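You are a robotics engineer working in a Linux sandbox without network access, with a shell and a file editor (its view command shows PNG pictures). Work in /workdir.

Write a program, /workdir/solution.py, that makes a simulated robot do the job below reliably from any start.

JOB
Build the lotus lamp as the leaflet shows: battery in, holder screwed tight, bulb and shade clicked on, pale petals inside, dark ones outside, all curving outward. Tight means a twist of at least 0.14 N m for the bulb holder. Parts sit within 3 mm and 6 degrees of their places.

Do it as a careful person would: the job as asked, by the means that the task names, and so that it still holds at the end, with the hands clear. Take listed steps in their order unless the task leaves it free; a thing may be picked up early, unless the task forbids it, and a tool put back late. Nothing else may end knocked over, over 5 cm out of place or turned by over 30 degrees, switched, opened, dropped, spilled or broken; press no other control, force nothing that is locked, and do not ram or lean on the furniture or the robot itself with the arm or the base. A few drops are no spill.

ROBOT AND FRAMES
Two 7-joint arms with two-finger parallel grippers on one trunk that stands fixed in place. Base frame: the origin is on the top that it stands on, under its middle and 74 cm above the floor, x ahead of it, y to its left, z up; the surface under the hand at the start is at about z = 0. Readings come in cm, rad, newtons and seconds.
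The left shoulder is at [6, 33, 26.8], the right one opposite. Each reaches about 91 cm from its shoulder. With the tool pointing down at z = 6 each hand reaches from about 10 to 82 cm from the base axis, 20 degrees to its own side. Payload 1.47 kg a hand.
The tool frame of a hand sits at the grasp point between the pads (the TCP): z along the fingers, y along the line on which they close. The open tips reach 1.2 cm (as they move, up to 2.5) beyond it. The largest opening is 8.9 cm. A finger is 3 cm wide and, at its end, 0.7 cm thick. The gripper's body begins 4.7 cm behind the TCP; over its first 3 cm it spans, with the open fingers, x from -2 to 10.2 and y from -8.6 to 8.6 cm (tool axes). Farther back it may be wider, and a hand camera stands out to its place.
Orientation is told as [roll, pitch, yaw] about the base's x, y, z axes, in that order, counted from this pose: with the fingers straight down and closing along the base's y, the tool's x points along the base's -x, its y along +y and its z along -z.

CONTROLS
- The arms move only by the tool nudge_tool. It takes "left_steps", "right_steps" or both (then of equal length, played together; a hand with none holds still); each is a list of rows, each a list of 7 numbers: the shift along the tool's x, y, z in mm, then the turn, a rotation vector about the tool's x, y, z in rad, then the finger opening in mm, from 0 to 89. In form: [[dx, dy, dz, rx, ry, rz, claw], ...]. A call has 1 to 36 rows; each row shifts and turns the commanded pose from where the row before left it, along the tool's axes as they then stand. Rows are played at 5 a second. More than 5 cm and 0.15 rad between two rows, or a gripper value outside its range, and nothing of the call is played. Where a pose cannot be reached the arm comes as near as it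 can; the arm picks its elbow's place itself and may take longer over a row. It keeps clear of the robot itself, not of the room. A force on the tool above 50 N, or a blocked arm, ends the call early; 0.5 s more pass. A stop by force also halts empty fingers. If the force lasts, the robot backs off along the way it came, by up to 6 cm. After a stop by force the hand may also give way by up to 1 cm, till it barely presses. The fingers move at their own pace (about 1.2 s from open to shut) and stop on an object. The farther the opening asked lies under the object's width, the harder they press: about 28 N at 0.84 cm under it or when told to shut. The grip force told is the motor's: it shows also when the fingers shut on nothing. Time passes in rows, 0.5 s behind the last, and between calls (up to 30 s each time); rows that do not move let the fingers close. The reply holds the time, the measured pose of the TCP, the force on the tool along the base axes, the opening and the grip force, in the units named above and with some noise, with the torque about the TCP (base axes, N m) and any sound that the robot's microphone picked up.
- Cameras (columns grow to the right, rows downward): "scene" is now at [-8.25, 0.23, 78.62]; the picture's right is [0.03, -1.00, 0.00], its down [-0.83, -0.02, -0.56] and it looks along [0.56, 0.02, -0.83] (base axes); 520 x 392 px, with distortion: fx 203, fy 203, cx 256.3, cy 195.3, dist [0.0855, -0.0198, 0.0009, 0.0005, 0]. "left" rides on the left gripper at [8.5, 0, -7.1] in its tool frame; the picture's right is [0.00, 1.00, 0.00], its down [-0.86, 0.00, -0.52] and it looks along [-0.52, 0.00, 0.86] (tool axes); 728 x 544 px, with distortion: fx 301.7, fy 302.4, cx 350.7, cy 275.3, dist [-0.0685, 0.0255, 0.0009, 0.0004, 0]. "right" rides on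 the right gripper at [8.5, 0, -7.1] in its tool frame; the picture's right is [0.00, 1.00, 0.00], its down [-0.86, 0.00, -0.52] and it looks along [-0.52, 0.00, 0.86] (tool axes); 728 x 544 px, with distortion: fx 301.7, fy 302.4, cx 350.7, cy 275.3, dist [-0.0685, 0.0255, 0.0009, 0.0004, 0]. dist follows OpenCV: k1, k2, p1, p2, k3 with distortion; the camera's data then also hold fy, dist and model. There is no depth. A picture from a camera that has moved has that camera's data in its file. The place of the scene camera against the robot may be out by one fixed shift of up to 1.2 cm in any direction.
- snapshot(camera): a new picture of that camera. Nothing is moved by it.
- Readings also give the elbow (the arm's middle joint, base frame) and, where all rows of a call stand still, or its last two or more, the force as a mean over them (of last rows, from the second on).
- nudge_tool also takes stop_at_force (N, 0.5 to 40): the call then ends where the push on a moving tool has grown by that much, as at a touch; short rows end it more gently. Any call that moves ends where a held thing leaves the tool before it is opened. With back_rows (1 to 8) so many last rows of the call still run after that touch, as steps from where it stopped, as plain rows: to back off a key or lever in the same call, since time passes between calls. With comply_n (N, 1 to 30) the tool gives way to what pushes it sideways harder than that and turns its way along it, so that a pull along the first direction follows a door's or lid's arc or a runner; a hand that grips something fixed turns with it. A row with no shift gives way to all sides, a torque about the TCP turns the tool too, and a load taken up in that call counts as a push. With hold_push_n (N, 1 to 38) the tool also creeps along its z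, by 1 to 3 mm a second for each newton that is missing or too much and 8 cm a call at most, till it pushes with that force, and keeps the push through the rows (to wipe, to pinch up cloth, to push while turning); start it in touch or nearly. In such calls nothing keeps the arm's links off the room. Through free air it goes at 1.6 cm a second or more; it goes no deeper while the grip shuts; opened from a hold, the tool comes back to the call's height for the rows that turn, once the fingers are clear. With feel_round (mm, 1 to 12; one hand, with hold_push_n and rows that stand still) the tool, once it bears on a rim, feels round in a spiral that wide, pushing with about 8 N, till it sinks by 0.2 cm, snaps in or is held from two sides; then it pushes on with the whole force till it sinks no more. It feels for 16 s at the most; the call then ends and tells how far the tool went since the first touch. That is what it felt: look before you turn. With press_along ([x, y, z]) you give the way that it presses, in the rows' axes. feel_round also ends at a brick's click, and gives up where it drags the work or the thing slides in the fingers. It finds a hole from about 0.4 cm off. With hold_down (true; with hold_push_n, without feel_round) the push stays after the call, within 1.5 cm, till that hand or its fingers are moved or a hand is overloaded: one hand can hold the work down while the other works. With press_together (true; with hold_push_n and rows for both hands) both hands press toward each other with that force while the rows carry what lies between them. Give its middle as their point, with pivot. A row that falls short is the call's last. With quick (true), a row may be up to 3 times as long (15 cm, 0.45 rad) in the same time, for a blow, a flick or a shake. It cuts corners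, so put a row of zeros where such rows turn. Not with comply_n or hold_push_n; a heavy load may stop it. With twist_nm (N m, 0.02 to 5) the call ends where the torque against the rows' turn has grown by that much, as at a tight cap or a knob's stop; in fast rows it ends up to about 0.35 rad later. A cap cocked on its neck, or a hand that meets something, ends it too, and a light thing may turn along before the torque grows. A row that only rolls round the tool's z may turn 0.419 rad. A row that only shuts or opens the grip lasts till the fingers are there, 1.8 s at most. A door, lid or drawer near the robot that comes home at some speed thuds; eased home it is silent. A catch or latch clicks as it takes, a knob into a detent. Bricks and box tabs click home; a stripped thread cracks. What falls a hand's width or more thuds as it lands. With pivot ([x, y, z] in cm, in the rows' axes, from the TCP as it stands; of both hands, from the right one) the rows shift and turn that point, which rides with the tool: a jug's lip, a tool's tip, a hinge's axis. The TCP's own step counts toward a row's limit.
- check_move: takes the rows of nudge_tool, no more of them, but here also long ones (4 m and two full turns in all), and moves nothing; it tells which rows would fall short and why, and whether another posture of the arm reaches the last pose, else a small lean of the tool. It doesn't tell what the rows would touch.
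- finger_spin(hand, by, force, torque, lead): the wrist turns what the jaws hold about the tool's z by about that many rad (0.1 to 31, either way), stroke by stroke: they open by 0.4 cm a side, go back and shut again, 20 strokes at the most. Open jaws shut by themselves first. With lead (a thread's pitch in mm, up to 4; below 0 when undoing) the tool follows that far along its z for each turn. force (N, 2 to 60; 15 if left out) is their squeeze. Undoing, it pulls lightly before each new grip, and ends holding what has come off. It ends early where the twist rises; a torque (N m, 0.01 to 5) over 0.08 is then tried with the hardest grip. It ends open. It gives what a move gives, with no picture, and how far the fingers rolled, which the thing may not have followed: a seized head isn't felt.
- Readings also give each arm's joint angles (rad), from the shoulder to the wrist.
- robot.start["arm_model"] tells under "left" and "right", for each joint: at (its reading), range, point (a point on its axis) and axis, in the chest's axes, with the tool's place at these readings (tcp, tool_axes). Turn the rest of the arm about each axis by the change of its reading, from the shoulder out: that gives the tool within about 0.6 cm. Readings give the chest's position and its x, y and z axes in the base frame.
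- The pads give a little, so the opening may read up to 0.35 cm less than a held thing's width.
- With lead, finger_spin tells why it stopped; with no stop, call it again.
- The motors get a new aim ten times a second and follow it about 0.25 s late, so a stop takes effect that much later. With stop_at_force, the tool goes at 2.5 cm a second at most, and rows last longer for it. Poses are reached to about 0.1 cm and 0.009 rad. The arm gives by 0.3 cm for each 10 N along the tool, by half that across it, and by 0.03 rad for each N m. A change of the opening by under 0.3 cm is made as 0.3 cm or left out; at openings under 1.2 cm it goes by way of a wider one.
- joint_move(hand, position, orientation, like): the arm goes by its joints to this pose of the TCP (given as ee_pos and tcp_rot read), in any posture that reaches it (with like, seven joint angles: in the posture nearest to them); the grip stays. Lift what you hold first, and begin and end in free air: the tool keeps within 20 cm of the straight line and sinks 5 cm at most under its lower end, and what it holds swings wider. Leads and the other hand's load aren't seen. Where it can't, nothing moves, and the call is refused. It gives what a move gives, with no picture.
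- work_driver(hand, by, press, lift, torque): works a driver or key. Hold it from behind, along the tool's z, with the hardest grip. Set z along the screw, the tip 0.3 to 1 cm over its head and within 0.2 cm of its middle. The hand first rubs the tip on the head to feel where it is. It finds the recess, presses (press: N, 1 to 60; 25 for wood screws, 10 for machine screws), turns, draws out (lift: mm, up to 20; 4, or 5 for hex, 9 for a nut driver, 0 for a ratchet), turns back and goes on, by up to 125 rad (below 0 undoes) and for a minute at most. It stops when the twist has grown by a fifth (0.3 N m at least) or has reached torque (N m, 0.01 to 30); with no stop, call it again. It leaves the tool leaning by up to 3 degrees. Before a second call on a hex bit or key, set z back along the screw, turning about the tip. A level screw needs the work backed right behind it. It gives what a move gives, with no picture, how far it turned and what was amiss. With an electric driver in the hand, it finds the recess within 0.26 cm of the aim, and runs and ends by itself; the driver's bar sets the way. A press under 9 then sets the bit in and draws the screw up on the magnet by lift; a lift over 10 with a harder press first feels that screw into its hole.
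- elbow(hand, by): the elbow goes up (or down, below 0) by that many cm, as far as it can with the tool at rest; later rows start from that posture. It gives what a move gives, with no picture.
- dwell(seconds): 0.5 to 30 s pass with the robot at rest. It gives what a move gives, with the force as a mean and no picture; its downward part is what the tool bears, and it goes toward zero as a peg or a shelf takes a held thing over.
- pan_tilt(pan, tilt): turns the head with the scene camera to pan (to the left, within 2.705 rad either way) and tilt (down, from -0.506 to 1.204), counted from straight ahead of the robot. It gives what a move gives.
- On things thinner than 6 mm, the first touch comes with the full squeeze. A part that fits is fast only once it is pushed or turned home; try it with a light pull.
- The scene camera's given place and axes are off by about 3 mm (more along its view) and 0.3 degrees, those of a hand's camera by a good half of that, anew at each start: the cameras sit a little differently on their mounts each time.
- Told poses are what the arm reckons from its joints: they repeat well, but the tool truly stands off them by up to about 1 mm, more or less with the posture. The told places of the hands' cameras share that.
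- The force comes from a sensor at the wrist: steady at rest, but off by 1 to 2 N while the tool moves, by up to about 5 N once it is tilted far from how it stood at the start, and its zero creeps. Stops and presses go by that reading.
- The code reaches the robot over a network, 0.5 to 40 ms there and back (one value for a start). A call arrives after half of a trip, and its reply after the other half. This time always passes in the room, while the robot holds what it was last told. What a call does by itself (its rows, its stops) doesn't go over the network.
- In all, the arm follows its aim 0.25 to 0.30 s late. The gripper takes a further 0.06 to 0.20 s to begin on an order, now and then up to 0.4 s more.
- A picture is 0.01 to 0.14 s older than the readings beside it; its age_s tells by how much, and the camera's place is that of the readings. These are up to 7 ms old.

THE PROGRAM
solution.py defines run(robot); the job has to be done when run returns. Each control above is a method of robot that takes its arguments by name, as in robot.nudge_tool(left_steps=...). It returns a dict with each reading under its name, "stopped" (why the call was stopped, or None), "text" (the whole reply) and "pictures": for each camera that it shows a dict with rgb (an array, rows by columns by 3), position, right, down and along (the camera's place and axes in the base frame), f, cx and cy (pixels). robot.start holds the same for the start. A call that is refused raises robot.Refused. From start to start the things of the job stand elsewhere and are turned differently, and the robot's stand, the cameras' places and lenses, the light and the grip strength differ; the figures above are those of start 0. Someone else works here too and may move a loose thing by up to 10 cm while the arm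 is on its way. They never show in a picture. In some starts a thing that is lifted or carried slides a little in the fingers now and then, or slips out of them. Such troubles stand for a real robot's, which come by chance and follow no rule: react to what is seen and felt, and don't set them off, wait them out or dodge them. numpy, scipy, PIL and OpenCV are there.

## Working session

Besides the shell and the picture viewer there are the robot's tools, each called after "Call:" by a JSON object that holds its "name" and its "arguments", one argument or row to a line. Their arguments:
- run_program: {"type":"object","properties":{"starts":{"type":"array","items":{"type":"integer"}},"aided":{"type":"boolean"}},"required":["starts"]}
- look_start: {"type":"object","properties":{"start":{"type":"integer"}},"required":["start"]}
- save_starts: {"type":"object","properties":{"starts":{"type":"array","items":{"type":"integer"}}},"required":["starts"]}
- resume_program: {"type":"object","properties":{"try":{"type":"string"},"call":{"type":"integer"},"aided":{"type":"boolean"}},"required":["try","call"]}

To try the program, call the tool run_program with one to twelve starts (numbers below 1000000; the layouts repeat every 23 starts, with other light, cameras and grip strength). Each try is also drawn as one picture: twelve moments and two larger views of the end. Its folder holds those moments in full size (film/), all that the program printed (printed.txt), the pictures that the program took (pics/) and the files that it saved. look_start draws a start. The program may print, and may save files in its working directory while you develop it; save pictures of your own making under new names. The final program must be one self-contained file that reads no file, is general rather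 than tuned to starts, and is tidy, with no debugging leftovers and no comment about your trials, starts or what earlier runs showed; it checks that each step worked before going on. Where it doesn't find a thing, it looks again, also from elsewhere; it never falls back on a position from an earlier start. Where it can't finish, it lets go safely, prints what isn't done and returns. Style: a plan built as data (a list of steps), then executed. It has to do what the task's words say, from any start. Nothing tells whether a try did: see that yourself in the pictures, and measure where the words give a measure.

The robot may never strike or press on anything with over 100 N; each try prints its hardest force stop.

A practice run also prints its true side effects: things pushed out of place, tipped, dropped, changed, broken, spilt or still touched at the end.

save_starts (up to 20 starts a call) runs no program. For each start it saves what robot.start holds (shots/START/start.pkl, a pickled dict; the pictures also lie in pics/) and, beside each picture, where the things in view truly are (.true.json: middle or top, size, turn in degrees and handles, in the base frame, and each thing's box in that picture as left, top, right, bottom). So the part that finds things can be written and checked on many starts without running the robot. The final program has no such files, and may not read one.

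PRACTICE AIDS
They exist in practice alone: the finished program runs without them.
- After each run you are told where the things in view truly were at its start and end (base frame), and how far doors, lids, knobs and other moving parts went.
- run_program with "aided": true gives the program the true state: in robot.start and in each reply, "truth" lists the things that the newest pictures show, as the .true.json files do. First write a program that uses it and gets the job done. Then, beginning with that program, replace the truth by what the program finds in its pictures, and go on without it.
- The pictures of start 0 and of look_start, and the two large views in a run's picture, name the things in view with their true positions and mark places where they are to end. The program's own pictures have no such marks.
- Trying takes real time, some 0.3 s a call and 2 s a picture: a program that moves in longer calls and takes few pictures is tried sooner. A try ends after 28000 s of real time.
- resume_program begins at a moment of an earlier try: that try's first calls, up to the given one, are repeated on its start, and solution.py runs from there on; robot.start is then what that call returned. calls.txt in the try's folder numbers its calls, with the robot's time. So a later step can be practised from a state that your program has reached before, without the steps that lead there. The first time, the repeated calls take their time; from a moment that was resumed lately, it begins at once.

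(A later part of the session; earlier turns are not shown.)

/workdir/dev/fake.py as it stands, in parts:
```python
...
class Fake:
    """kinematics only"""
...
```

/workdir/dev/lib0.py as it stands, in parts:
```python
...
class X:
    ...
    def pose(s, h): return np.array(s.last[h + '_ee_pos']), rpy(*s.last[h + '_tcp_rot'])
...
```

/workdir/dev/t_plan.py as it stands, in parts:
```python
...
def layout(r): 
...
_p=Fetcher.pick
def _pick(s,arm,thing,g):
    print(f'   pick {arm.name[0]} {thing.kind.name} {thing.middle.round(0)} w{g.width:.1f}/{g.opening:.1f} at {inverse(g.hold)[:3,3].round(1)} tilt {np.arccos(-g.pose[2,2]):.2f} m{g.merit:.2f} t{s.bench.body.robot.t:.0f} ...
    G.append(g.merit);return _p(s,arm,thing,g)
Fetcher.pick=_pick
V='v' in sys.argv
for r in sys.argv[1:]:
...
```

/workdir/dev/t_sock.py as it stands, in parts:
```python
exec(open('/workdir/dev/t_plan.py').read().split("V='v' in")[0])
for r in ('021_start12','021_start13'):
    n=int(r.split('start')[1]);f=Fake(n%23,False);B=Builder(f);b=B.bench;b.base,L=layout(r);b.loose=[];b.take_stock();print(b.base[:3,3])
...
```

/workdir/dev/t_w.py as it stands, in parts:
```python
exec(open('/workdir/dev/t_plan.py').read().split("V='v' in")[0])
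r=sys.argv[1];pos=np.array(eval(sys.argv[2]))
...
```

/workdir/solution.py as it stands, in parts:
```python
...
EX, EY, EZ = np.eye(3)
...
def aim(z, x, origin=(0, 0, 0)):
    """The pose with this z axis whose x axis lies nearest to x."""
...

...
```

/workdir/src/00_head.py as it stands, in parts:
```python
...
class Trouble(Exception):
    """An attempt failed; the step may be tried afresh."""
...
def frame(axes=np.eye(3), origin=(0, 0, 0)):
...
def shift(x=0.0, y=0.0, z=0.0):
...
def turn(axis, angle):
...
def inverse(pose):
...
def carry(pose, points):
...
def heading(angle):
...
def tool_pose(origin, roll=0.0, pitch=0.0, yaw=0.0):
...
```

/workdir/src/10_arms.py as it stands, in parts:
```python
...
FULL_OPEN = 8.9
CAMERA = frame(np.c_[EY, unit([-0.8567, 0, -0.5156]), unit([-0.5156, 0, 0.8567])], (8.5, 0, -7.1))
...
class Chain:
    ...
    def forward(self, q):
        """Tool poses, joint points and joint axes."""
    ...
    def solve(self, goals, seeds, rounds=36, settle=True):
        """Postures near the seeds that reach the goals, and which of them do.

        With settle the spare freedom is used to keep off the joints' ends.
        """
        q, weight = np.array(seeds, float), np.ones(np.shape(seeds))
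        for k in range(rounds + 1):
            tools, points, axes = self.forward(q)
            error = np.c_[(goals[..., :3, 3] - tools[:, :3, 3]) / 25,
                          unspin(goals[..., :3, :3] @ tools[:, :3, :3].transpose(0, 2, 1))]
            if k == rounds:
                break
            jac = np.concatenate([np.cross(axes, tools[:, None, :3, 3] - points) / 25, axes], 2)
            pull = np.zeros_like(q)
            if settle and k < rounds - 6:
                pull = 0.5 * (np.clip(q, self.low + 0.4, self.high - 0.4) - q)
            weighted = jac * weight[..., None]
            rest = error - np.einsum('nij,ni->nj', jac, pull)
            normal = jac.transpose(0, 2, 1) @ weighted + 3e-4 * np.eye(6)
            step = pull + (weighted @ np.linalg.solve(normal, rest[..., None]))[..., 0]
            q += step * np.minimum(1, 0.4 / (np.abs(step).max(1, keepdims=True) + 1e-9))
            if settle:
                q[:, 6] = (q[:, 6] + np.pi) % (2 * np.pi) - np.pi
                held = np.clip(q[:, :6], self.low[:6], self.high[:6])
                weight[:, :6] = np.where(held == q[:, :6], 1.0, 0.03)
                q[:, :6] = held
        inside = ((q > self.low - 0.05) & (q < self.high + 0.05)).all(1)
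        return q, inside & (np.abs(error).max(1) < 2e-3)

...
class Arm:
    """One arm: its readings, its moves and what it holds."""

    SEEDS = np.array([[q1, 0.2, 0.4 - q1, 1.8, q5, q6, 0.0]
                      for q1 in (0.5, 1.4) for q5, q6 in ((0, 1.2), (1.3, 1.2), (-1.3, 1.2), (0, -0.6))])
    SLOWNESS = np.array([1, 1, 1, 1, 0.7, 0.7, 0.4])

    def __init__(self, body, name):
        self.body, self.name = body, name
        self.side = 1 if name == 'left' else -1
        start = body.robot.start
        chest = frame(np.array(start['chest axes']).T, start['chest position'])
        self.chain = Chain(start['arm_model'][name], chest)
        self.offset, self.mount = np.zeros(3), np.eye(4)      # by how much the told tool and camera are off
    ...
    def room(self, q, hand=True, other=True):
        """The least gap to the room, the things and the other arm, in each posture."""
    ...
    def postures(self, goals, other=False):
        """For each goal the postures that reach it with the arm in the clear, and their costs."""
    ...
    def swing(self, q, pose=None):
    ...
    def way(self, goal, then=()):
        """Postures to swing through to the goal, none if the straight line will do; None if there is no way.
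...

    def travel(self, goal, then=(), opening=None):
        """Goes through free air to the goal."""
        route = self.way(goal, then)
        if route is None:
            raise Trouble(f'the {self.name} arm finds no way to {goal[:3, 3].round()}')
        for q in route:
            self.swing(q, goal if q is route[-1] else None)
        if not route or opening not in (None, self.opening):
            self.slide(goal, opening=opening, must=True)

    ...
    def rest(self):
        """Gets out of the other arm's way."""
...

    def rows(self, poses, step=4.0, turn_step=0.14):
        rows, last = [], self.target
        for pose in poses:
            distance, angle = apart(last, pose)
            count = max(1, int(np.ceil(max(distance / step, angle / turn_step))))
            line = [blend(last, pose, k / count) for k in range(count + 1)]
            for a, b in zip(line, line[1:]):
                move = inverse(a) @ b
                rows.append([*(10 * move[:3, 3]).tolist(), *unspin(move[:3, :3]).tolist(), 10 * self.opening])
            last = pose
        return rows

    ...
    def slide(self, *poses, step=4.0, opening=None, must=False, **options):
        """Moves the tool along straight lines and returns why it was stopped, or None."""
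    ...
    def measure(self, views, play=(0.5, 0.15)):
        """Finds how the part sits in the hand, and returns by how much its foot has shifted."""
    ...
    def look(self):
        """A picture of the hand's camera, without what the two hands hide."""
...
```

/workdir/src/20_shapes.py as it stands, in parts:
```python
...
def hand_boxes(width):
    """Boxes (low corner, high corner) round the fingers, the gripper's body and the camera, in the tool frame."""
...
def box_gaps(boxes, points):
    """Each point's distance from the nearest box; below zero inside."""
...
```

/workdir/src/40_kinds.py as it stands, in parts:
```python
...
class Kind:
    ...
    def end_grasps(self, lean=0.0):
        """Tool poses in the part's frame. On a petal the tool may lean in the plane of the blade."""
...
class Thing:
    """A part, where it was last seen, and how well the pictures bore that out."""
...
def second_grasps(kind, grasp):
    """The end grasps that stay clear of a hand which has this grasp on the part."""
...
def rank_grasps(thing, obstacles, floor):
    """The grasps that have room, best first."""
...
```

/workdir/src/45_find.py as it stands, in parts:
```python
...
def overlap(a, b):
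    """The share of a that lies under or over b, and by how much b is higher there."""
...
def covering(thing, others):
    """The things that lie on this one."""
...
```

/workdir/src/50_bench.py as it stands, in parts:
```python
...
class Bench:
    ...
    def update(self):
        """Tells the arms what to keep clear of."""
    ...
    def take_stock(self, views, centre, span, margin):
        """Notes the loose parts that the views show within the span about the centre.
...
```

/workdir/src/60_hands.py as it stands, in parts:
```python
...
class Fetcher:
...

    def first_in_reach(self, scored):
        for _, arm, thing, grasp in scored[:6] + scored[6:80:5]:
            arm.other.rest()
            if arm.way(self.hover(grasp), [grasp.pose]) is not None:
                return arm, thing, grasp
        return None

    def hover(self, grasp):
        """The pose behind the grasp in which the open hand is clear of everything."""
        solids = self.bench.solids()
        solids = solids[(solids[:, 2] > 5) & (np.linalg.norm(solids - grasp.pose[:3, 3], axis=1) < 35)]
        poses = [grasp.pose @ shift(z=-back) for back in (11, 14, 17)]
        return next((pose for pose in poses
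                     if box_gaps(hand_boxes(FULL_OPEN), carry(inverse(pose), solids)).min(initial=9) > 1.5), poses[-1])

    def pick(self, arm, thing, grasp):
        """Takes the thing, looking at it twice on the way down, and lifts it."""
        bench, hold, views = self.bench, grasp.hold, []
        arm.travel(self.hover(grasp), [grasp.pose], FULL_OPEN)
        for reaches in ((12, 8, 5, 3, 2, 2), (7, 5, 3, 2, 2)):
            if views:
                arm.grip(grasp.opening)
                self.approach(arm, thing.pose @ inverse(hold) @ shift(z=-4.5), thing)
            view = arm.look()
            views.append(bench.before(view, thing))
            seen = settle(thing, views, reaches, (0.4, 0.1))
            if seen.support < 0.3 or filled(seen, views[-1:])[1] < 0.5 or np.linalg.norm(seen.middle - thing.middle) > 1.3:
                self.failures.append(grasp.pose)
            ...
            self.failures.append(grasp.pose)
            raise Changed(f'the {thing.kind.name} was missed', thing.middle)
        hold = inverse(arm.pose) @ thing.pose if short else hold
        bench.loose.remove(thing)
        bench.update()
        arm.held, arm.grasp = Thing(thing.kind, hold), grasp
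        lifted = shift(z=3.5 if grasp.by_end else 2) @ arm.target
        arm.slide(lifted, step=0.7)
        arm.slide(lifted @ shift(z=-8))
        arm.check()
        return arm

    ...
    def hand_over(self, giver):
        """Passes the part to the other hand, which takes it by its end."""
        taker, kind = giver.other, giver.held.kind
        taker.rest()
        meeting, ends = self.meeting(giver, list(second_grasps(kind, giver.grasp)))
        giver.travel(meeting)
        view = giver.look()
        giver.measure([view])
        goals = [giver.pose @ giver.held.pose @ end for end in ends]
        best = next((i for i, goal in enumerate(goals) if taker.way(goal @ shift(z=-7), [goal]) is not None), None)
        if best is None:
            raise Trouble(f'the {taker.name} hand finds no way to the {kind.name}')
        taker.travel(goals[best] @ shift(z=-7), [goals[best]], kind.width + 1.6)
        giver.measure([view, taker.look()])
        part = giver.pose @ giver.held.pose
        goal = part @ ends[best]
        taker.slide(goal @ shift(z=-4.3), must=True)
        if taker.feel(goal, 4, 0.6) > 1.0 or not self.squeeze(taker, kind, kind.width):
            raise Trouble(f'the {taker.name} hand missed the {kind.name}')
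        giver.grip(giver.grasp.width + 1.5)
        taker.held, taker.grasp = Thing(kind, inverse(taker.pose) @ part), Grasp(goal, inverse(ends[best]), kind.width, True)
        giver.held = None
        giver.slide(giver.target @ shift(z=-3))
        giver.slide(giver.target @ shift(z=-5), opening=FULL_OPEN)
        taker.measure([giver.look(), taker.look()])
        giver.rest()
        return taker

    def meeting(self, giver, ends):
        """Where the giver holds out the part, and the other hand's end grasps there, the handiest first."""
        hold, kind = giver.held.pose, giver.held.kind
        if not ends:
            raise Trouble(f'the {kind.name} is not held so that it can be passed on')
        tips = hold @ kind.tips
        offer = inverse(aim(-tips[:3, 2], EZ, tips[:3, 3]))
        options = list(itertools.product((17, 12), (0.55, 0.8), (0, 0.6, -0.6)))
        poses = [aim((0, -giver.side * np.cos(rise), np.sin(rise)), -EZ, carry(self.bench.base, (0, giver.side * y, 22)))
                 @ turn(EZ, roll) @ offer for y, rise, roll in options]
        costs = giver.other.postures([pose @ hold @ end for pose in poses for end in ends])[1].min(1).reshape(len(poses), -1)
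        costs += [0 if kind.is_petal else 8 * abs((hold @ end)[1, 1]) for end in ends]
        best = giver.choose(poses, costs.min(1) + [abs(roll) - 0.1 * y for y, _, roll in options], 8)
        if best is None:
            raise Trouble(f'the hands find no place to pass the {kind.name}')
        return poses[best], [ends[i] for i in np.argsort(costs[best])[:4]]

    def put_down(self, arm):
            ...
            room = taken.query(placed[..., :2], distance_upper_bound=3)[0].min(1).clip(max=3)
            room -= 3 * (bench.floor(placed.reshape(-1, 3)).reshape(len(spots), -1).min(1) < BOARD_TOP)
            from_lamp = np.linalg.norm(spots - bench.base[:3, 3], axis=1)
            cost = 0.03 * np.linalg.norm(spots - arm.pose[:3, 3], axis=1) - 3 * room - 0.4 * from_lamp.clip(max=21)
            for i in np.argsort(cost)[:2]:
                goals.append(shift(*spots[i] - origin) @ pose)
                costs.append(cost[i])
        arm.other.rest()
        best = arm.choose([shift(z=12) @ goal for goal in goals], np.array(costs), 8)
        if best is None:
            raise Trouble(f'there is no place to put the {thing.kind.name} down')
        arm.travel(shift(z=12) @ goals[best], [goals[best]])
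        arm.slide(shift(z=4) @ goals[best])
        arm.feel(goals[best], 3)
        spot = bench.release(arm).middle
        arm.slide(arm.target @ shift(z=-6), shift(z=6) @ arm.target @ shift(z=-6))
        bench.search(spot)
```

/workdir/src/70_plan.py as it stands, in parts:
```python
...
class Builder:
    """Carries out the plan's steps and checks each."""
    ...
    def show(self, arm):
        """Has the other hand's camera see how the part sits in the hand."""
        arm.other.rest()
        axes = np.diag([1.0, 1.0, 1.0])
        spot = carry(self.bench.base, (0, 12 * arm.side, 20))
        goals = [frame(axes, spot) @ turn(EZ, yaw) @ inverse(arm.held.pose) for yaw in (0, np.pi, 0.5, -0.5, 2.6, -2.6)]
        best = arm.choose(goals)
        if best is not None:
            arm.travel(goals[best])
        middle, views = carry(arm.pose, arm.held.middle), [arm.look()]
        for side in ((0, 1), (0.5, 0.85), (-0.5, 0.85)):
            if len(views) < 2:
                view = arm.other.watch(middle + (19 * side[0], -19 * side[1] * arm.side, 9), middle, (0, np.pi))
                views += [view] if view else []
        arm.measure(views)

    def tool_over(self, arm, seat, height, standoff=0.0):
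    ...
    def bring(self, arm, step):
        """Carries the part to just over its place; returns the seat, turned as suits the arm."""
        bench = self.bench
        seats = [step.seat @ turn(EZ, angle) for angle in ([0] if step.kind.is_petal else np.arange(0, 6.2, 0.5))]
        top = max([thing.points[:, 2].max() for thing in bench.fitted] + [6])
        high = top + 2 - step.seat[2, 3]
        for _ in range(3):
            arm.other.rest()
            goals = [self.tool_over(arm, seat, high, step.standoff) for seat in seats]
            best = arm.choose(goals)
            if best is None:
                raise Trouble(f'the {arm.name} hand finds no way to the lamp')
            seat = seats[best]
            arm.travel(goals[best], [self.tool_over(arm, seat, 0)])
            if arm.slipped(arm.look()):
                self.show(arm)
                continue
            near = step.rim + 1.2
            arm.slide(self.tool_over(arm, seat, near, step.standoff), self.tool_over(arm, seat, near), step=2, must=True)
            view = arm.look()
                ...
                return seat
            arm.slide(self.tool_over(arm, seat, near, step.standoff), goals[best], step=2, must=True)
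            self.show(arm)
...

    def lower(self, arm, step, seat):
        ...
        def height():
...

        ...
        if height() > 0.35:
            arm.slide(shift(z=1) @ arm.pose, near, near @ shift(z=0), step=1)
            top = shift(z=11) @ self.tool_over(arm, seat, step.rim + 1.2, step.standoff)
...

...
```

```bash
cd /workdir/dev; cat > t_w2.py <<'E'
exec(open('/workdir/dev/t_plan.py').read().split("V='v' in")[0])
r='021_start1'
n=int(r.split('start')[1]);f=Fake(n%23,False);B=Builder(f);b=B.bench;b.base,b.loose=layout(r);b.take_stock();allt=list(b.loose)
for a in b.arms:a.rest()
a=b.body.arms['right'];ch=a.chain
def manifold(g,q):
    out=[]
    for sgn in (-1,1):
        p=q.copy();prev=None
        for k in range(14):
            tools,points,axes=ch.forward(p[None]);J=np.concatenate([np.cross(axes,tools[:,None,:3,3]-points)/25,axes],2)[0].T
            n=np.linalg.svd(J)[2][-1];n=n*np.sign(n@prev) if prev is not None else n*sgn;prev=n
            p=ch.solve(g,(p+.25*n)[None],4,False)[0][0];out.append(p)
        if sgn<0: out=out[::-1]+[q]
    return np.array(out)
for pos in ((30.3,-35.5,16),(28,-40,4)):
    g=tool_pose(pos,yaw=np.pi)
    seeds=np.array(a.SEEDS);q,ok=a.chain.solve(np.repeat(g[None],len(seeds),0),seeds)
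    M=manifold(g,q[0]);print(np.c_[M,a.room(M,False,False),ch.forward(M)[1][:,3]])
E
python3 t_w2.py; grep -n "stopped\|leant" ../runs/019*/log.txt | cut -c1-300 | head
```

```text
[[ -1.31  -1.46   0.98   2.77   0.97   1.67  -1.01  -0.93   2.87  -4.04  32.91]
 [ -1.21  -1.32   0.94   2.79   0.9    1.54  -0.92   0.73   0.15  -5.65  36.98]
 [ -1.1   -1.19   0.89   2.8    0.82   1.42  -0.83   1.96  -2.27  -7.98  40.65]
 [ -0.98  -1.08   0.81   2.82   0.72   1.31  -0.74   2.94  -4.33 -10.84  43.78]
 [ -0.85  -0.99   0.72   2.83   0.62   1.23  -0.64   3.54  -6.02 -13.98  46.3 ]
 [ -0.72  -0.91   0.61   2.85   0.51   1.16  -0.54   2.2   -7.37 -17.23  48.23]
 [ -0.59  -0.85   0.48   2.86   0.4    1.11  -0.44   1.15  -8.42 -20.47  49.64]
 [ -0.45  -0.81   0.35   2.87   0.29   1.07  -0.34   0.33  -9.23 -23.64  50.61]
 [ -0.31  -0.78   0.21   2.87   0.17   1.05  -0.25  -0.29  -9.85 -26.74  51.22]
 [ -0.17  -0.77   0.07   2.87   0.06   1.04  -0.15  -0.75 -10.31 -29.8   51.51]
 [ -0.03  -0.77  -0.07   2.87  -0.06   1.04  -0.05  -1.06 -10.62 -32.85  51.51]
 [  0.11  -0.78  -0.21   2.87  -0.17   1.05   0.04  -1.23 -10.8  -35.94  51.22]
 [  0.25  -0.81  -0.35   2.87  -0.29   1.07   0.14  -1.25 -10.82 -39.1   50.61]
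 [  0.38  -0.85  -0.48   2.86  -0.4    1.11   0.24  -1.1  -10.66 -42.37  49.64]
 [  0.52  -0.91  -0.61   2.85  -0.51   1.16   0.34  -0.72 -10.29 -45.75  48.23]
 [  0.65  -0.99  -0.72   2.83  -0.62   1.23   0.44  -1.06  -9.63 -49.21  46.3 ]
 [  0.77  -1.08  -0.81   2.82  -0.72   1.31   0.54  -4.48  -8.61 -52.63  43.78]
 [  0.89  -1.19  -0.89   2.8   -0.82   1.42   0.63  -7.7   -7.17 -55.84  40.65]
 [  1.    -1.32  -0.94   2.79  -0.9    1.54   0.72 -10.47  -5.28 -58.62  36.98]
 [  1.11  -1.46  -0.98   2.77  -0.97   1.67   0.8  -12.6   -2.94 -60.75  32.91]
 [  1.21  -1.61  -0.99   2.76  -1.04   1.81   0.88 -13.93  -0.21 -62.08  28.63]
 [  1.32  -1.75  -0.98   2.74  -1.09   1.96   0.96 -14.37   2.81 -62.51  24.34]
 [  1.42  -1.9   -0.96   2.72  -1.13   2.11   1.03 -13.91   6.01 -62.06  20.26]
 [  1.54  -2.03  -0.91   2.71  -1.16   2.26   1.09 -12.63   9.25 -60.78  16.56]
 [  1.66  -2.16  -0.85   2.69  -1.18   2.4    1.16 -10.68  12.37 -58.83  13.41]
 [  1.8   -2.27  -0.76   2.68  -1.19   2.54   1.23  -8.27  15.23 -56.42  10.89]
 [  1.95  -2.36  -0.66   2.66  -1.19   2.66   1.3   -5.64  17.76 -53.79   9.01]
 [  2.11  -2.42  -0.54   2.65  -1.18   2.77   1.38  -2.97  19.92 -51.11   7.7 ]
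 [  2.27  -2.47  -0.41   2.63  -1.15   2.87   1.46  -3.14  21.75 -48.52   6.85]]
[[ -1.    -0.56   0.95   3.03   0.82   0.63  -0.85   4.48   2.5  -19.76  53.23]
 [ -0.89  -0.51   0.81   3.05   0.7    0.57  -0.76   4.36   1.97 -22.09  54.21]
 [ -0.77  -0.47   0.66   3.06   0.57   0.53  -0.68   4.29   1.47 -24.11  54.85]
 [ -0.66  -0.44   0.5    3.07   0.44   0.5   -0.59   4.18   0.98 -25.9   55.28]
 [ -0.55  -0.42   0.35   3.08   0.31   0.48  -0.5    4.05   0.51 -27.54  55.55]
 [ -0.44  -0.41   0.19   3.08   0.17   0.47  -0.42   4.04   0.04 -29.09  55.71]
 [ -0.33  -0.41   0.04   3.08   0.03   0.47  -0.33   4.14  -0.42 -30.58  55.77]
 [ -0.23  -0.41  -0.12   3.08  -0.11   0.47  -0.24   4.35  -0.89 -32.07  55.75]
 [ -0.12  -0.42  -0.27   3.08  -0.24   0.48  -0.15   4.65  -1.39 -33.57  55.64]
 [ -0.01  -0.43  -0.43   3.07  -0.38   0.49  -0.07   5.05  -1.92 -35.14  55.42]
 [  0.11  -0.45  -0.58   3.06  -0.51   0.52   0.02   5.54  -2.52 -36.82  55.08]
 [  0.22  -0.48  -0.74   3.05  -0.64   0.55   0.11   6.1   -3.21 -38.66  54.55]
 [  0.33  -0.53  -0.88   3.04  -0.76   0.6    0.19   5.52  -4.04 -40.73  53.75]
 [  0.44  -0.6   -1.02   3.02  -0.89   0.67   0.28   3.46  -5.05 -43.09  52.55]
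 [  0.53  -0.69  -1.14   3.01  -1.01   0.76   0.36   0.94  -6.25 -45.75  50.77]
 [  0.61  -0.81  -1.24   2.99  -1.12   0.87   0.43  -1.71  -7.57 -48.61  48.23]
 [  0.68  -0.95  -1.32   2.98  -1.21   1.     0.49  -4.29  -8.87 -51.43  44.87]
 [  0.72  -1.11  -1.38   2.97  -1.3    1.15   0.54  -6.55  -9.94 -53.93  40.77]
 [  0.76  -1.28  -1.42   2.96  -1.37   1.31   0.57  -8.32 -10.63 -55.9   36.1 ]
 [  0.78  -1.45  -1.45   2.95  -1.43   1.47   0.6   -9.48 -10.86 -57.19  31.06]
 [  0.8   -1.62  -1.48   2.95  -1.49   1.64   0.61  -9.99 -10.57 -57.74  25.85]
 [  0.82  -1.79  -1.5    2.95  -1.55   1.8    0.62  -9.81  -9.77 -57.51  20.66]
 [  0.83  -1.97  -1.53   2.95  -1.61   1.97   0.62  -8.95  -8.47 -56.53  15.66]
 [  0.83  -2.14  -1.55   2.95  -1.67   2.13   0.61  -7.45  -6.74 -54.83  11.04]
 [  0.83  -2.31  -1.58   2.96  -1.75   2.3    0.58  -5.38  -4.66 -52.49   6.96]
 [  0.82  -2.48  -1.62   2.97  -1.83   2.45   0.54  -6.42  -2.39 -49.65   3.58]
 [  0.79  -2.62  -1.68   2.98  -1.94   2.59   0.48  -8.94  -0.2  -46.62   1.05]
 [  0.73  -2.74  -1.77   3.    -2.07   2.69   0.4  -10.59   1.62 -43.83  -0.6 ]
 [  0.64  -2.83  -1.89   3.02  -2.2    2.77   0.31 -11.55   2.92 -41.55  -1.56]]
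23:#22 t35.0 joint R [32.88, -42.73, 28.66] [0.093, 0.136, -1.972] F[0.3, 0.2, 0.0] w8.88 g0.0 q[ 0.4 -1.  -0.6  2.5 -0.4  1.4 -1.1]  the right upper arm leant on something, up to 72 N | hardest press of base, trunk or arm so far: 72 N | stops so far: 1 | stopped (right hand): the arm was blocked (u
```

```bash
cd /workdir; python3 - <<'E'
import re
def sub(p,a,b,n=1):
    s=open(p).read();assert s.count(a)>=1,(p,a);open(p,'w').write(s.replace(a,b))
p='src/10_arms.py'
sub(p,"""        q, weight = np.array(seeds, float), np.ones(np.shape(seeds))
""","""        q, weight = np.array(seeds, float), np.ones(np.shape(seeds))
        lowest = weight * (self.low + 0.4)
        lowest[:, 0] = np.clip(q[:, 0], self.low[0] + 0.1, lowest[:, 0])
""")
sub(p,"np.clip(q, self.low + 0.4, self.high - 0.4) - q)\n            weighted","np.clip(q, lowest, self.high - 0.4) - q)\n            weighted")
sub(p,"""for q5, q6 in ((0, 1.2), (1.3, 1.2), (-1.3, 1.2), (0, -0.6))])""","""for q5, q6 in ((0, 1.2), (1.3, 1.2), (-1.3, 1.2), (0, -0.6))]
                     + [[0.2, -0.5, -0.6, 2.8, -0.5, 0.7, 0.0]])""")
s=open(p).read()
a=s.index("    def travel(");b=s.index("    def rows(")
s=s[:a]+'''    def travel(self, path, opening=None):
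        """Goes through free air to the first pose of the path, ready for the rest; whether there was a way."""
        route = self.way(path[0], path[1:])
        if route is None:
            return False
        for q in route:
            self.swing(q, path[0] if q is route[-1] else None)
        if not route or opening not in (None, self.opening):
            self.slide(path[0], opening=opening, must=True)
        return True

    def choose(self, paths, extra=0.0, tries=4, opening=None):
        """Travels to the handiest of these paths and returns its number; None if there is no way to any."""
        q, cost = self.postures([path[0] for path in paths])
        cost = (cost + 0.4 * np.abs(q - self.joints) @ self.SLOWNESS).min(1) + extra
        order = np.argsort(cost)[:min(tries, np.isfinite(cost).sum())]
        return next((i for i in order if self.travel(paths[i], opening)), None)

    def rest(self):
        """Gets out of the other arm's way."""
        if self.side * self.pose[1, 3] < 30 or self.pose[2, 3] < 24:
            self.choose([[tool_pose((40, 38 * self.side, 28), yaw=yaw)] for yaw in np.arange(0.4, 6, 0.8)], tries=8)

    def watch(self, eye, spot, azimuths=np.arange(0, 6.2, np.pi / 4)):
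        """Takes a picture of the spot from the eye, clear above the fingers; None if the arm can't get there."""
        paths = [[aim(np.subtract(spot, eye), heading(azimuth), eye) @ turn(EX, -0.2) @ inverse(CAMERA)]
                 for azimuth in azimuths]
        return None if self.choose(paths, opening=None if self.held else FULL_OPEN) is None else self.look()

'''+s[b:]
open(p,'w').write(s)

p='src/60_hands.py'
s=open(p).read()
a=s.index("    def first_in_reach(");b=s.index("        for reaches in ((12")
s=s[:a]+'''    def first_in_reach(self, scored):
        for _, arm, thing, grasp in scored[:6] + scored[6:80:5]:
            arm.other.rest()
            for path in self.approaches(grasp):
                if arm.way(path[0], path[1:]) is not None:
                    return arm, thing, grasp, path
        return None

    def approaches(self, grasp):
        """Paths into the grasp that begin where the open hand is clear of everything.

        The first is straight; the second leans away from the robot, which spares the elbow when the part is near.
        """
        solids, centre = self.bench.solids(), shift(*grasp.pose[:3, 3])
        solids = solids[(solids[:, 2] > 5) & (np.linalg.norm(solids - grasp.pose[:3, 3], axis=1) < 35)]
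        for lean in (0, 0.35) if grasp.pose[0, 3] < 36 else (0,):
            poses = [centre @ turn(EY, lean) @ inverse(centre) @ grasp.pose @ shift(z=-back) for back in (11, 14, 17)]
            clear = (pose for pose in poses if box_gaps(hand_boxes(FULL_OPEN), carry(inverse(pose), solids)).min(initial=9) > 1.5)
            yield [next(clear, poses[-1]), grasp.pose @ shift(z=-4.5), grasp.pose]

    def pick(self, arm, thing, grasp, path):
        """Takes the thing, looking at it twice on the way down, and lifts it."""
        bench, hold, views = self.bench, grasp.hold, []
        arm.travel(path, FULL_OPEN)
'''+s[b:]
open(p,'w').write(s)
sub(p,"""        arm.slide(lifted @ shift(z=-8))
""","""        arm.slide(lifted @ shift(z=-3), shift(z=1) @ path[0])
""")
sub(p,"""        meeting, ends = self.meeting(giver, list(second_grasps(kind, giver.grasp)))
        giver.travel(meeting)
        view = giver.look()
        giver.measure([view])
        goals = [giver.pose @ giver.held.pose @ end for end in ends]
        best = next((i for i, goal in enumerate(goals) if taker.way(goal @ shift(z=-7), [goal]) is not None), None)
        if best is None:
            raise Trouble(f'the {taker.name} hand finds no way to the {kind.name}')
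        taker.travel(goals[best] @ shift(z=-7), [goals[best]], kind.width + 1.6)
""","""        ends = self.hold_out(giver, list(second_grasps(kind, giver.grasp)))
        view = giver.look()
        giver.measure([view])
        goals = [giver.pose @ giver.held.pose @ end for end in ends]
        best = next((i for i, goal in enumerate(goals) if taker.travel([goal @ shift(z=-7), goal], kind.width + 1.6)), None)
        if best is None:
            raise Trouble(f'the {taker.name} hand finds no way to the {kind.name}')
""")
sub(p,'''    def meeting(self, giver, ends):
        """Where the giver holds out the part, and the other hand's end grasps there, the handiest first."""''','''    def hold_out(self, giver, ends):
        """Holds the part out to the other hand, and returns that hand's end grasps, the handiest first."""''')
sub(p,"best = giver.choose(poses, costs","best = giver.choose([[pose] for pose in poses], costs")
sub(p,"return poses[best], [ends[i]","return [ends[i]")
sub(p,"best = arm.choose([shift(z=12) @ goal for goal in goals], np.array(costs), 8)","best = arm.choose([[shift(z=12) @ goal, goal] for goal in goals], np.array(costs), 12)")
sub(p,"        arm.travel(shift(z=12) @ goals[best], [goals[best]])\n","")
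p='src/70_plan.py'
sub(p,"""        axes = np.diag([1.0, 1.0, 1.0])
        spot = carry(self.bench.base, (0, 12 * arm.side, 20))
        goals = [frame(axes, spot) @ turn(EZ, yaw) @ inverse(arm.held.pose) for yaw in (0, np.pi, 0.5, -0.5, 2.6, -2.6)]
        best = arm.choose(goals)
        if best is not None:
            arm.travel(goals[best])
""","""        spot = self.bench.base @ shift(0, 12 * arm.side, 20)
        arm.choose([[spot @ turn(EZ, yaw) @ inverse(arm.held.pose)] for yaw in (0, np.pi, 0.5, -0.5, 2.6, -2.6)])
""")
sub(p,"""        high = top + 2 - step.seat[2, 3]
        for _ in range(3):
            arm.other.rest()
            goals = [self.tool_over(arm, seat, high, step.standoff) for seat in seats]
            best = arm.choose(goals)
            if best is None:
                raise Trouble(f'the {arm.name} hand finds no way to the lamp')
            seat = seats[best]
            arm.travel(goals[best], [self.tool_over(arm, seat, 0)])
""","""        heights = [top + 2 - step.seat[2, 3]] + [8, 5.5] * (step.standoff > 0)
        options = list(itertools.product(heights, seats))
        for _ in range(3):
            arm.other.rest()
            paths = [[self.tool_over(arm, seat, height, step.standoff), self.tool_over(arm, seat, 0)] for height, seat in options]
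            best = arm.choose(paths, [-0.2 * height for height, _ in options])
            if best is None:
                raise Trouble(f'the {arm.name} hand finds no way to the lamp')
            seat = options[best][1]
""")
sub(p,"near, step.standoff), goals[best], step=2","near, step.standoff), paths[best][0], step=2")
sub(p,"near, near @ shift(z=0), step=1","near, step=1")
sub('dev/t_plan.py',"def _pick(s,arm,thing,g):","def _pick(s,arm,thing,g,path):")
sub('dev/t_plan.py',"_p(s,arm,thing,g)","_p(s,arm,thing,g,path)")
E
cd dev; (timeout 550 python3 t_plan.py 021_start1 021_start4 021_start7 > /tmp/p1.txt 2>&1 &) ; timeout 550 python3 t_plan.py 021_start12 021_start13 021_start19 | uniq -c; sleep 20; uniq -c /tmp/p1.txt
```

```text
      1 021_start12 20 t 834 calls 504 cpu 35 picks 20 worst merits [0.85 0.89 1.34 1.34]
      1 021_start13 20 t 839 calls 513 cpu 32 picks 21 worst merits [0.34 0.63 0.81 1.66]
      7 dark petal in socket 8: the left hand finds no way to the lamp
      1 021_start19 19 t 1018 calls 626 cpu 44 picks 25 worst merits [0.31 1.38 1.4  1.62]
      1 021_start1 20 t 885 calls 533 cpu 32 picks 21 worst merits [0.11 0.53 1.51 1.52]
      7 pale petal in socket 4: no pale petal can be grasped
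      1 021_start4 9 t 602 calls 344 cpu 26 picks 9 worst merits [1.1  1.23 1.9  2.02]
      7 dark petal in socket 7: the left hand finds no way to the lamp
      1 021_start7 15 t 747 calls 433 cpu 31 picks 18 worst merits [0.33 0.54 0.69 1.38]
```

```bash
cd /workdir/dev; timeout 550 python3 t_plan.py v 021_start4 021_start7 2>&1 | cut -c1-200 | uniq -c
```

```text
      1    pick r battery [ 37. -34.   3.] w3.0/4.4 at [0.  0.  4.4] tilt 0.01 m2.12 t2 cpu1
      1    pick r holder [ 63. -25.   3.] w4.8/6.2 at [ 0.  -0.   3.9] tilt 0.01 m2.12 t31 cpu1
      1    pick r bulb [60. -4.  2.] w1.6/3.0 at [-1.8  0.   0.3] tilt 0.00 m2.02 t138 cpu2
      1    pick l shade [49. 12.  3.] w4.5/5.3 at [-1.4 -0.6  1.2] tilt 0.40 m1.23 t177 cpu3
      1    pick l pale petal [60. 12.  2.] w1.6/3.0 at [-0.   1.2 -0. ] tilt 0.02 m2.27 t220 cpu5
      1    pick r pale petal [ 31. -32.   2.] w1.6/3.0 at [-0.   1.5 -0. ] tilt 0.01 m2.27 t257 cpu7
      1    pick r pale petal [ 47. -38.   1.] w1.6/3.0 at [-0.   1.9  0.6] tilt 0.30 m2.05 t298 cpu9
      1    pick r pale petal [ 35. -11.   2.] w4.4/5.8 at [-0.   3.5  7.4] tilt 0.02 m1.10 t334 cpu11
      1    pick r pale petal [ 43. -15.   2.] w1.9/3.3 at [-0.8  1.2  0.2] tilt 0.00 m1.90 t374 cpu12
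      7 pale petal in socket 4: no pale petal can be grasped
      1 021_start4 9 t 602 calls 344 cpu 25 picks 9 worst merits [1.1  1.23 1.9  2.02]
      1    pick r battery [ 57. -27.   3.] w3.0/4.4 at [0.  0.  4.4] tilt 0.01 m2.12 t2 cpu26
      1    pick r holder [ 57. -38.   3.] w4.8/6.2 at [-0.  -0.   3.9] tilt 0.01 m2.12 t30 cpu26
      1    pick l bulb [43. 11.  2.] w1.6/3.0 at [-2.   0.  -0.4] tilt 0.30 m0.54 t138 cpu27
      1    pick l shade [62.  6.  3.] w4.5/5.9 at [-1.1  0.   0.4] tilt 0.00 m2.02 t187 cpu31
      1    pick r pale petal [ 50. -16.   1.] w1.6/3.0 at [-0.   1.4 -0.1] tilt 0.01 m2.08 t228 cpu33
      1    pick r pale petal [62. -5.  2.] w1.6/3.0 at [-0.   1.5 -0.1] tilt 0.03 m2.23 t267 cpu34
      1    pick r pale petal [ 38. -29.   2.] w1.8/2.6 at [-0.6  1.6  0.2] tilt 0.00 m1.38 t312 cpu36
      1    pick r pale petal [ 63. -34.   2.] w1.6/3.0 at [-0.   1.1  0. ] tilt 0.04 m2.27 t357 cpu38
      1    pick r pale petal [ 36. -44.   1.] w2.0/3.4 at [0.6 1.5 0.3] tilt 0.30 m1.78 t400 cpu40
      1    pick r pale petal [ 27. -33.   1.] w1.9/3.3 at [-0.7  1.5 -0.2] tilt 0.30 m1.62 t439 cpu42
      1    pick r pale petal [ 49. -25.   2.] w4.7/5.5 at [-0.3  2.7  7.7] tilt 0.01 m0.69 t479 cpu44
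      1    pick r pale petal [ 42. -36.   2.] w1.8/2.6 at [ 0.6  0.9 -0.8] tilt 0.00 m0.33 t517 cpu44
      1    pick l dark petal [48. 17.  3.] w1.6/3.0 at [-0.  -1.3  1.3] tilt 0.04 m2.27 t555 cpu45
      1    pick l dark petal [42. 17.  7.] w0.6/1.9 at [ 0.   4.1 11.6] tilt 0.22 m2.12 t598 cpu47
      1    pick l dark petal [34. 17.  7.] w0.6/1.9 at [-0.3  4.  11.5] tilt 0.41 m1.87 t622 cpu48
      1    pick l dark petal [50. 25.  7.] w0.6/1.9 at [ 0.   4.1 11.6] tilt 0.22 m2.12 t643 cpu48
      3 dark petal in socket 7: the left hand finds no way to the lamp
      1    pick l dark petal [60. 27.  5.] w0.6/1.9 at [ 0.   4.1 11.6] tilt 0.80 m2.12 t683 cpu49
      3 dark petal in socket 7: the left hand finds no way to the lamp
      1    pick l dark petal [60. 27.  5.] w0.6/1.9 at [-0.   4.1 11.6] tilt 0.80 m2.12 t720 cpu51
      1 dark petal in socket 7: the left hand finds no way to the lamp
      1 021_start7 15 t 747 calls 433 cpu 26 picks 18 worst merits [0.33 0.54 0.69 1.38]
```

```bash
cd /workdir/dev; cat > t_sock.py <<'E'
exec(open('/workdir/dev/t_plan.py').read().split("V='v' in")[0])
for r in ('021_start7','021_start19'):
    n=int(r.split('start')[1]);f=Fake(n%23,False);B=Builder(f);b=B.bench;b.base,L=layout(r);b.loose=[];b.take_stock();print(b.base[:3,3])
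    for a in b.arms:a.rest()
    for i,st in enumerate(PLAN[4:],4):
        s=f'{st.title:26}';b.fitted=[Thing(x.kind,b.base@x.seat) for x in PLAN[:i]];b.update()
        for a in b.arms:
            for end in st.kind.end_grasps():
                a.held=Thing(st.kind,inverse(end));a.opening=.15;f.r[a.name+'_gripper_width']=.43;s+=' |'
                for h in (13.5,8,5.5):
                    g=b.base@st.seat@shift(0,st.standoff,h)@end;(q,),(c,)=a.postures([g]);j=c.argmin()
                    s+=' %3.1f/%4.1f'%(c[j],a.room(q[j][None])[0])+('+' if a.way(g,[b.base@st.seat@end]) is not None else '-')
                a.held=None
        print(s)
E
python3 t_sock.py; cat > t_c.py <<'E'
exec(open('/workdir/dev/t_plan.py').read().split("V='v' in")[0])
r=sys.argv[1];pos=eval(sys.argv[2])
n=int(r.split('start')[1]);f=Fake(n%23,False);B=Builder(f);b=B.bench;b.base,L=layout(r)
b.loose=[min(L,key=lambda t:np.linalg.norm(carry(inverse(b.base),t.middle)[:2]-p)) for p in pos];b.take_stock()
for t in b.loose:
    print(t.middle,t.pose[:3,2],t.pose[2,0].round(2),[(b.loose.index(o),np.round(overlap(t,o),2)) for o in b.loose if o is not t],[b.loose.index(o) for o in covering(t,b.loose)],len(rank_grasps(t,b.solids(t),b.floor)))
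E
python3 t_c.py 021_start4 "(16,-17),(11,-17),(4,-14)"
```

```text
[44.03 -2.89 -0.01]
pale petal in socket 1     | 0.0/ 4.1+ 0.0/ 1.5+ 0.0/ 1.5+ | 0.0/ 4.1+ 0.0/ 1.5+ 0.0/ 1.5+ | 0.0/ 4.1+ 0.0/ 1.5+ 0.0/ 1.5+ | 0.0/ 4.1+ 0.0/ 1.5+ 0.0/ 1.5+
pale petal in socket 3     | 0.0/ 4.1+ 0.0/ 1.5+ 0.0/ 1.5+ | 0.0/ 4.1+ 0.0/ 1.5+ 0.0/ 1.5+ | 0.0/ 4.1+ 0.0/ 1.5+ 0.0/ 1.5- | 0.0/ 4.1+ 0.0/ 1.5+ 0.0/ 1.5-
pale petal in socket 5     | 0.0/ 4.1+ 0.0/ 1.5- 0.0/ 1.5- | 0.0/ 4.1+ 0.0/ 1.5- 0.0/ 1.5- | 0.0/ 4.1+ 0.0/ 1.5+ 0.0/ 1.5+ | 0.0/ 4.1+ 0.0/ 1.5+ 0.0/ 1.5+
pale petal in socket 7     | 0.0/ 4.1+ 0.0/ 1.5- 0.0/ 1.5- | 0.0/ 4.1+ 0.0/ 1.5- 0.0/ 1.5- | 0.1/ 4.1+ 0.1/ 1.5+ 0.1/ 1.5+ | 0.0/ 4.1+ 0.0/ 1.5+ 0.0/ 1.5+
pale petal in socket 2     | 0.0/ 4.1+ 0.0/ 1.5+ 0.0/ 1.2+ | 0.3/ 4.1+ 0.2/ 1.5+ 0.2/ 1.2+ | 0.0/ 4.1+ 0.0/ 1.5+ 0.0/ 1.2- | 0.0/ 4.1+ 0.0/ 1.5+ 0.0/ 1.2-
pale petal in socket 4     | 0.0/ 4.1+ 0.0/ 1.5+ 0.0/ 1.2- | 0.0/ 4.1+ 0.0/ 1.5+ 0.0/ 1.2- | 0.0/ 4.1+ 0.0/ 1.5- 0.0/ 1.2- | 3.2/ 4.1+ 1.7/ 1.5- 1.4/ 1.2-
pale petal in socket 6     | 1.3/ 4.1+ 1.0/ 1.5- 0.8/ 1.2- | 0.0/ 4.1+ 0.0/ 1.5- 0.0/ 1.2- | 0.0/ 4.1+ 0.0/ 1.5+ 0.0/ 1.2+ | 0.0/ 4.1+ 0.0/ 1.5+ 0.0/ 1.2-
pale petal in socket 8     | 0.0/ 4.1+ 0.0/ 1.5+ 0.0/ 1.2- | 0.0/ 4.1+ 0.0/ 1.5+ 0.0/ 1.2- | 0.2/ 4.1+ 0.2/ 1.5+ 0.2/ 1.2+ | 0.0/ 4.1+ 0.0/ 1.5+ 0.0/ 1.2+
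dark petal in socket 1     | 0.0/ 3.3+ 0.0/ 1.4+ 0.0/ 1.5+ | 0.0/ 3.3+ 0.0/ 1.4+ 0.0/ 1.5+ | 2.9/ 2.0+ 0.1/ 1.4+ 0.1/ 1.5+ | 2.9/ 1.8+ 0.1/ 1.4+ 0.1/ 1.5+
dark petal in socket 3     | 0.0/ 3.3+ 0.0/ 1.4+ 0.0/ 1.5+ | 0.0/ 3.3+ 0.0/ 1.4+ 0.0/ 1.5+ | 0.0/ 3.3+ 0.0/ 1.4- 0.0/ 1.5- | 0.0/ 3.3+ 0.0/ 1.4- 0.0/ 1.5-
dark petal in socket 5     | 2.9/ 3.3+ 1.6/ 1.4- 0.9/ 1.5- | 0.0/ 3.3+ 0.0/ 1.4- 0.0/ 1.5- | 0.0/ 3.3+ 0.0/ 1.4+ 0.0/ 1.5+ | 0.0/ 3.3+ 0.0/ 1.4+ 0.0/ 1.5+
dark petal in socket 7     | inf/-0.3- inf/-0.4- inf/ 1.3- | inf/-0.3- inf/-0.4- inf/ 1.4- | 0.4/ 3.3+ 0.5/ 1.4+ 0.5/ 1.5+ | 0.0/ 3.3+ 0.0/ 1.4+ 0.0/ 1.5+
dark petal in socket 2     | 0.0/ 3.3+ 0.0/ 1.4+ 0.0/ 1.5+ | 0.7/ 3.3+ 0.5/ 1.4+ 0.5/ 1.5+ | 0.3/ 3.3+ 0.1/ 1.4- 0.1/ 1.5- | 0.3/ 3.3+ 0.1/ 1.4- 0.1/ 1.5-
dark petal in socket 4     | 0.0/ 3.3+ 0.0/ 1.4- 0.0/ 1.5- | 0.0/ 3.3+ 0.0/ 1.4- 0.0/ 1.5- | 0.0/ 3.3+ 0.0/ 1.4- 0.0/ 1.5- | 0.6/ 3.3+ 0.6/ 1.4- 0.6/ 1.5-
dark petal in socket 6     | 0.0/ 3.3+ 0.0/ 1.4- 0.0/ 1.5- | 0.0/ 3.3+ 0.0/ 1.4- 0.0/ 1.5- | 0.0/ 3.3+ 0.0/ 1.4+ 0.0/ 1.5+ | 0.0/ 3.3+ 0.0/ 1.4+ 0.0/ 1.5+
dark petal in socket 8     | inf/-0.4- inf/-0.4- inf/ 0.6- | inf/-0.4- inf/-0.4- inf/ 0.6- | 0.0/ 3.3+ 0.0/ 1.4+ 0.0/ 1.5+ | 0.0/ 3.3+ 0.0/ 1.4+ 0.0/ 1.5+
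[43.92 -3.04 -0.  ]
pale petal in socket 1     | 0.0/ 4.1+ 0.0/ 1.5+ 0.0/ 1.5+ | 0.0/ 4.1+ 0.0/ 1.5+ 0.0/ 1.5+ | 0.0/ 4.1+ 0.0/ 1.5+ 0.0/ 1.5+ | 0.0/ 4.1+ 0.0/ 1.5+ 0.0/ 1.5+
pale petal in socket 3     | 0.0/ 4.1+ 0.0/ 1.5+ 0.0/ 1.5+ | 0.0/ 4.1+ 0.0/ 1.5+ 0.0/ 1.5+ | 0.0/ 4.1+ 0.0/ 1.5+ 0.0/ 1.5- | 0.0/ 4.1+ 0.0/ 1.5+ 0.0/ 1.5-
pale petal in socket 5     | 0.0/ 4.1+ 0.0/ 1.5- 0.0/ 1.5- | 0.0/ 4.1+ 0.0/ 1.5- 0.0/ 1.5- | 0.0/ 4.1+ 0.0/ 1.5+ 0.0/ 1.5- | 0.0/ 4.1+ 0.0/ 1.5+ 0.0/ 1.5+
pale petal in socket 7     | 0.0/ 4.1+ 0.0/ 1.5- 0.0/ 1.5- | 0.0/ 4.1+ 0.0/ 1.5- 0.0/ 1.5- | 0.0/ 4.1+ 0.1/ 1.5+ 0.1/ 1.5+ | 0.0/ 4.1+ 0.0/ 1.5+ 0.0/ 1.5+
pale petal in socket 2     | 0.0/ 4.1+ 0.0/ 1.5+ 0.0/ 1.2+ | 0.3/ 4.1+ 0.2/ 1.5+ 0.2/ 1.2+ | 0.0/ 4.1+ 0.0/ 1.5+ 0.0/ 1.2- | 0.0/ 4.1+ 0.0/ 1.5+ 0.0/ 1.2-
pale petal in socket 4     | 0.0/ 4.1+ 0.0/ 1.5+ 0.0/ 1.2- | 0.0/ 4.1+ 0.0/ 1.5+ 0.0/ 1.2- | 0.0/ 4.1+ 0.0/ 1.5+ 0.0/ 1.2- | 3.1/ 4.1+ 1.7/ 1.5- 1.4/ 1.2-
pale petal in socket 6     | 1.3/ 4.1+ 1.0/ 1.5- 0.8/ 1.2- | 0.0/ 4.1+ 0.0/ 1.5- 0.0/ 1.2- | 0.0/ 4.1+ 0.0/ 1.5+ 0.0/ 1.2+ | 0.0/ 4.1+ 0.0/ 1.5+ 0.0/ 1.2-
pale petal in socket 8     | 0.0/ 4.1+ 0.0/ 1.5+ 0.0/ 1.2- | 0.0/ 4.1+ 0.0/ 1.5+ 0.0/ 1.2- | 0.3/ 4.1+ 0.2/ 1.5+ 0.2/ 1.2+ | 0.0/ 4.1+ 0.0/ 1.5+ 0.0/ 1.2+
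dark petal in socket 1     | 0.0/ 3.3+ 0.0/ 1.4+ 0.0/ 1.5+ | 0.0/ 3.3+ 0.0/ 1.4+ 0.0/ 1.5+ | 2.0/ 2.2+ 0.1/ 1.4+ 0.1/ 1.5+ | 2.0/ 2.2+ 0.1/ 1.4+ 0.1/ 1.5+
dark petal in socket 3     | 0.0/ 3.3+ 0.0/ 1.4+ 0.0/ 1.5+ | 0.0/ 3.3+ 0.0/ 1.4+ 0.0/ 1.5+ | 0.0/ 3.3+ 0.0/ 1.4- 0.0/ 1.5- | 0.0/ 3.3+ 0.0/ 1.4- 0.0/ 1.5-
dark petal in socket 5     | 2.9/ 3.3+ 1.5/ 1.4- 0.9/ 1.5+ | 0.0/ 3.3+ 0.0/ 1.4- 0.0/ 1.5- | 0.0/ 3.3+ 0.0/ 1.4+ 0.0/ 1.5+ | 0.0/ 3.3+ 0.0/ 1.4+ 0.0/ 1.5+
dark petal in socket 7     | inf/-0.3- inf/-0.4- inf/ 1.4- | inf/-0.3- inf/-0.4- inf/ 1.4- | 0.4/ 3.3+ 0.5/ 1.4+ 0.5/ 1.5+ | 0.0/ 3.3+ 0.0/ 1.4+ 0.0/ 1.5+
dark petal in socket 2     | 0.0/ 3.3+ 0.0/ 1.4+ 0.0/ 1.5+ | 0.7/ 3.3+ 0.5/ 1.4+ 0.5/ 1.5+ | 0.2/ 3.3+ 0.1/ 1.4- 0.1/ 1.5- | 0.2/ 3.3+ 0.1/ 1.4- 0.1/ 1.5-
dark petal in socket 4     | 0.0/ 3.3+ 0.0/ 1.4- 0.0/ 1.5- | 0.0/ 3.3+ 0.0/ 1.4- 0.0/ 1.5- | 0.0/ 3.3+ 0.0/ 1.4- 0.0/ 1.5- | 0.6/ 3.3+ 0.6/ 1.4- 0.6/ 1.5-
dark petal in socket 6     | 0.0/ 3.3+ 0.0/ 1.4- 0.0/ 1.5- | 0.0/ 3.3+ 0.0/ 1.4- 0.0/ 1.5- | 0.0/ 3.3+ 0.0/ 1.4+ 0.0/ 1.5+ | 0.0/ 3.3+ 0.0/ 1.4+ 0.0/ 1.5+
dark petal in socket 8     | inf/-0.4- inf/-0.4- inf/ 0.7- | inf/-0.4- inf/-0.4- inf/ 0.7- | 0.0/ 3.3+ 0.0/ 1.4+ 0.0/ 1.5+ | 0.0/ 3.3+ 0.0/ 1.4+ 0.0/ 1.5+
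[ 60.44 -14.54   1.61] [-0.38  0.88 -0.3 ] 0.05 [(1, array([0.03, 0.22])), (2, array([0., 0.]))] [1] 94
[ 54.48 -15.22   2.08] [-0.9   0.39 -0.2 ] 0.39 [(0, array([ 0.02, -0.2 ])), (2, array([ 0.1 , -0.74]))] [] 0
[ 48.39 -12.37   1.67] [-0.02  0.95 -0.31] 0.1 [(0, array([0., 0.])), (1, array([0.1 , 0.71]))] [1] 113
```

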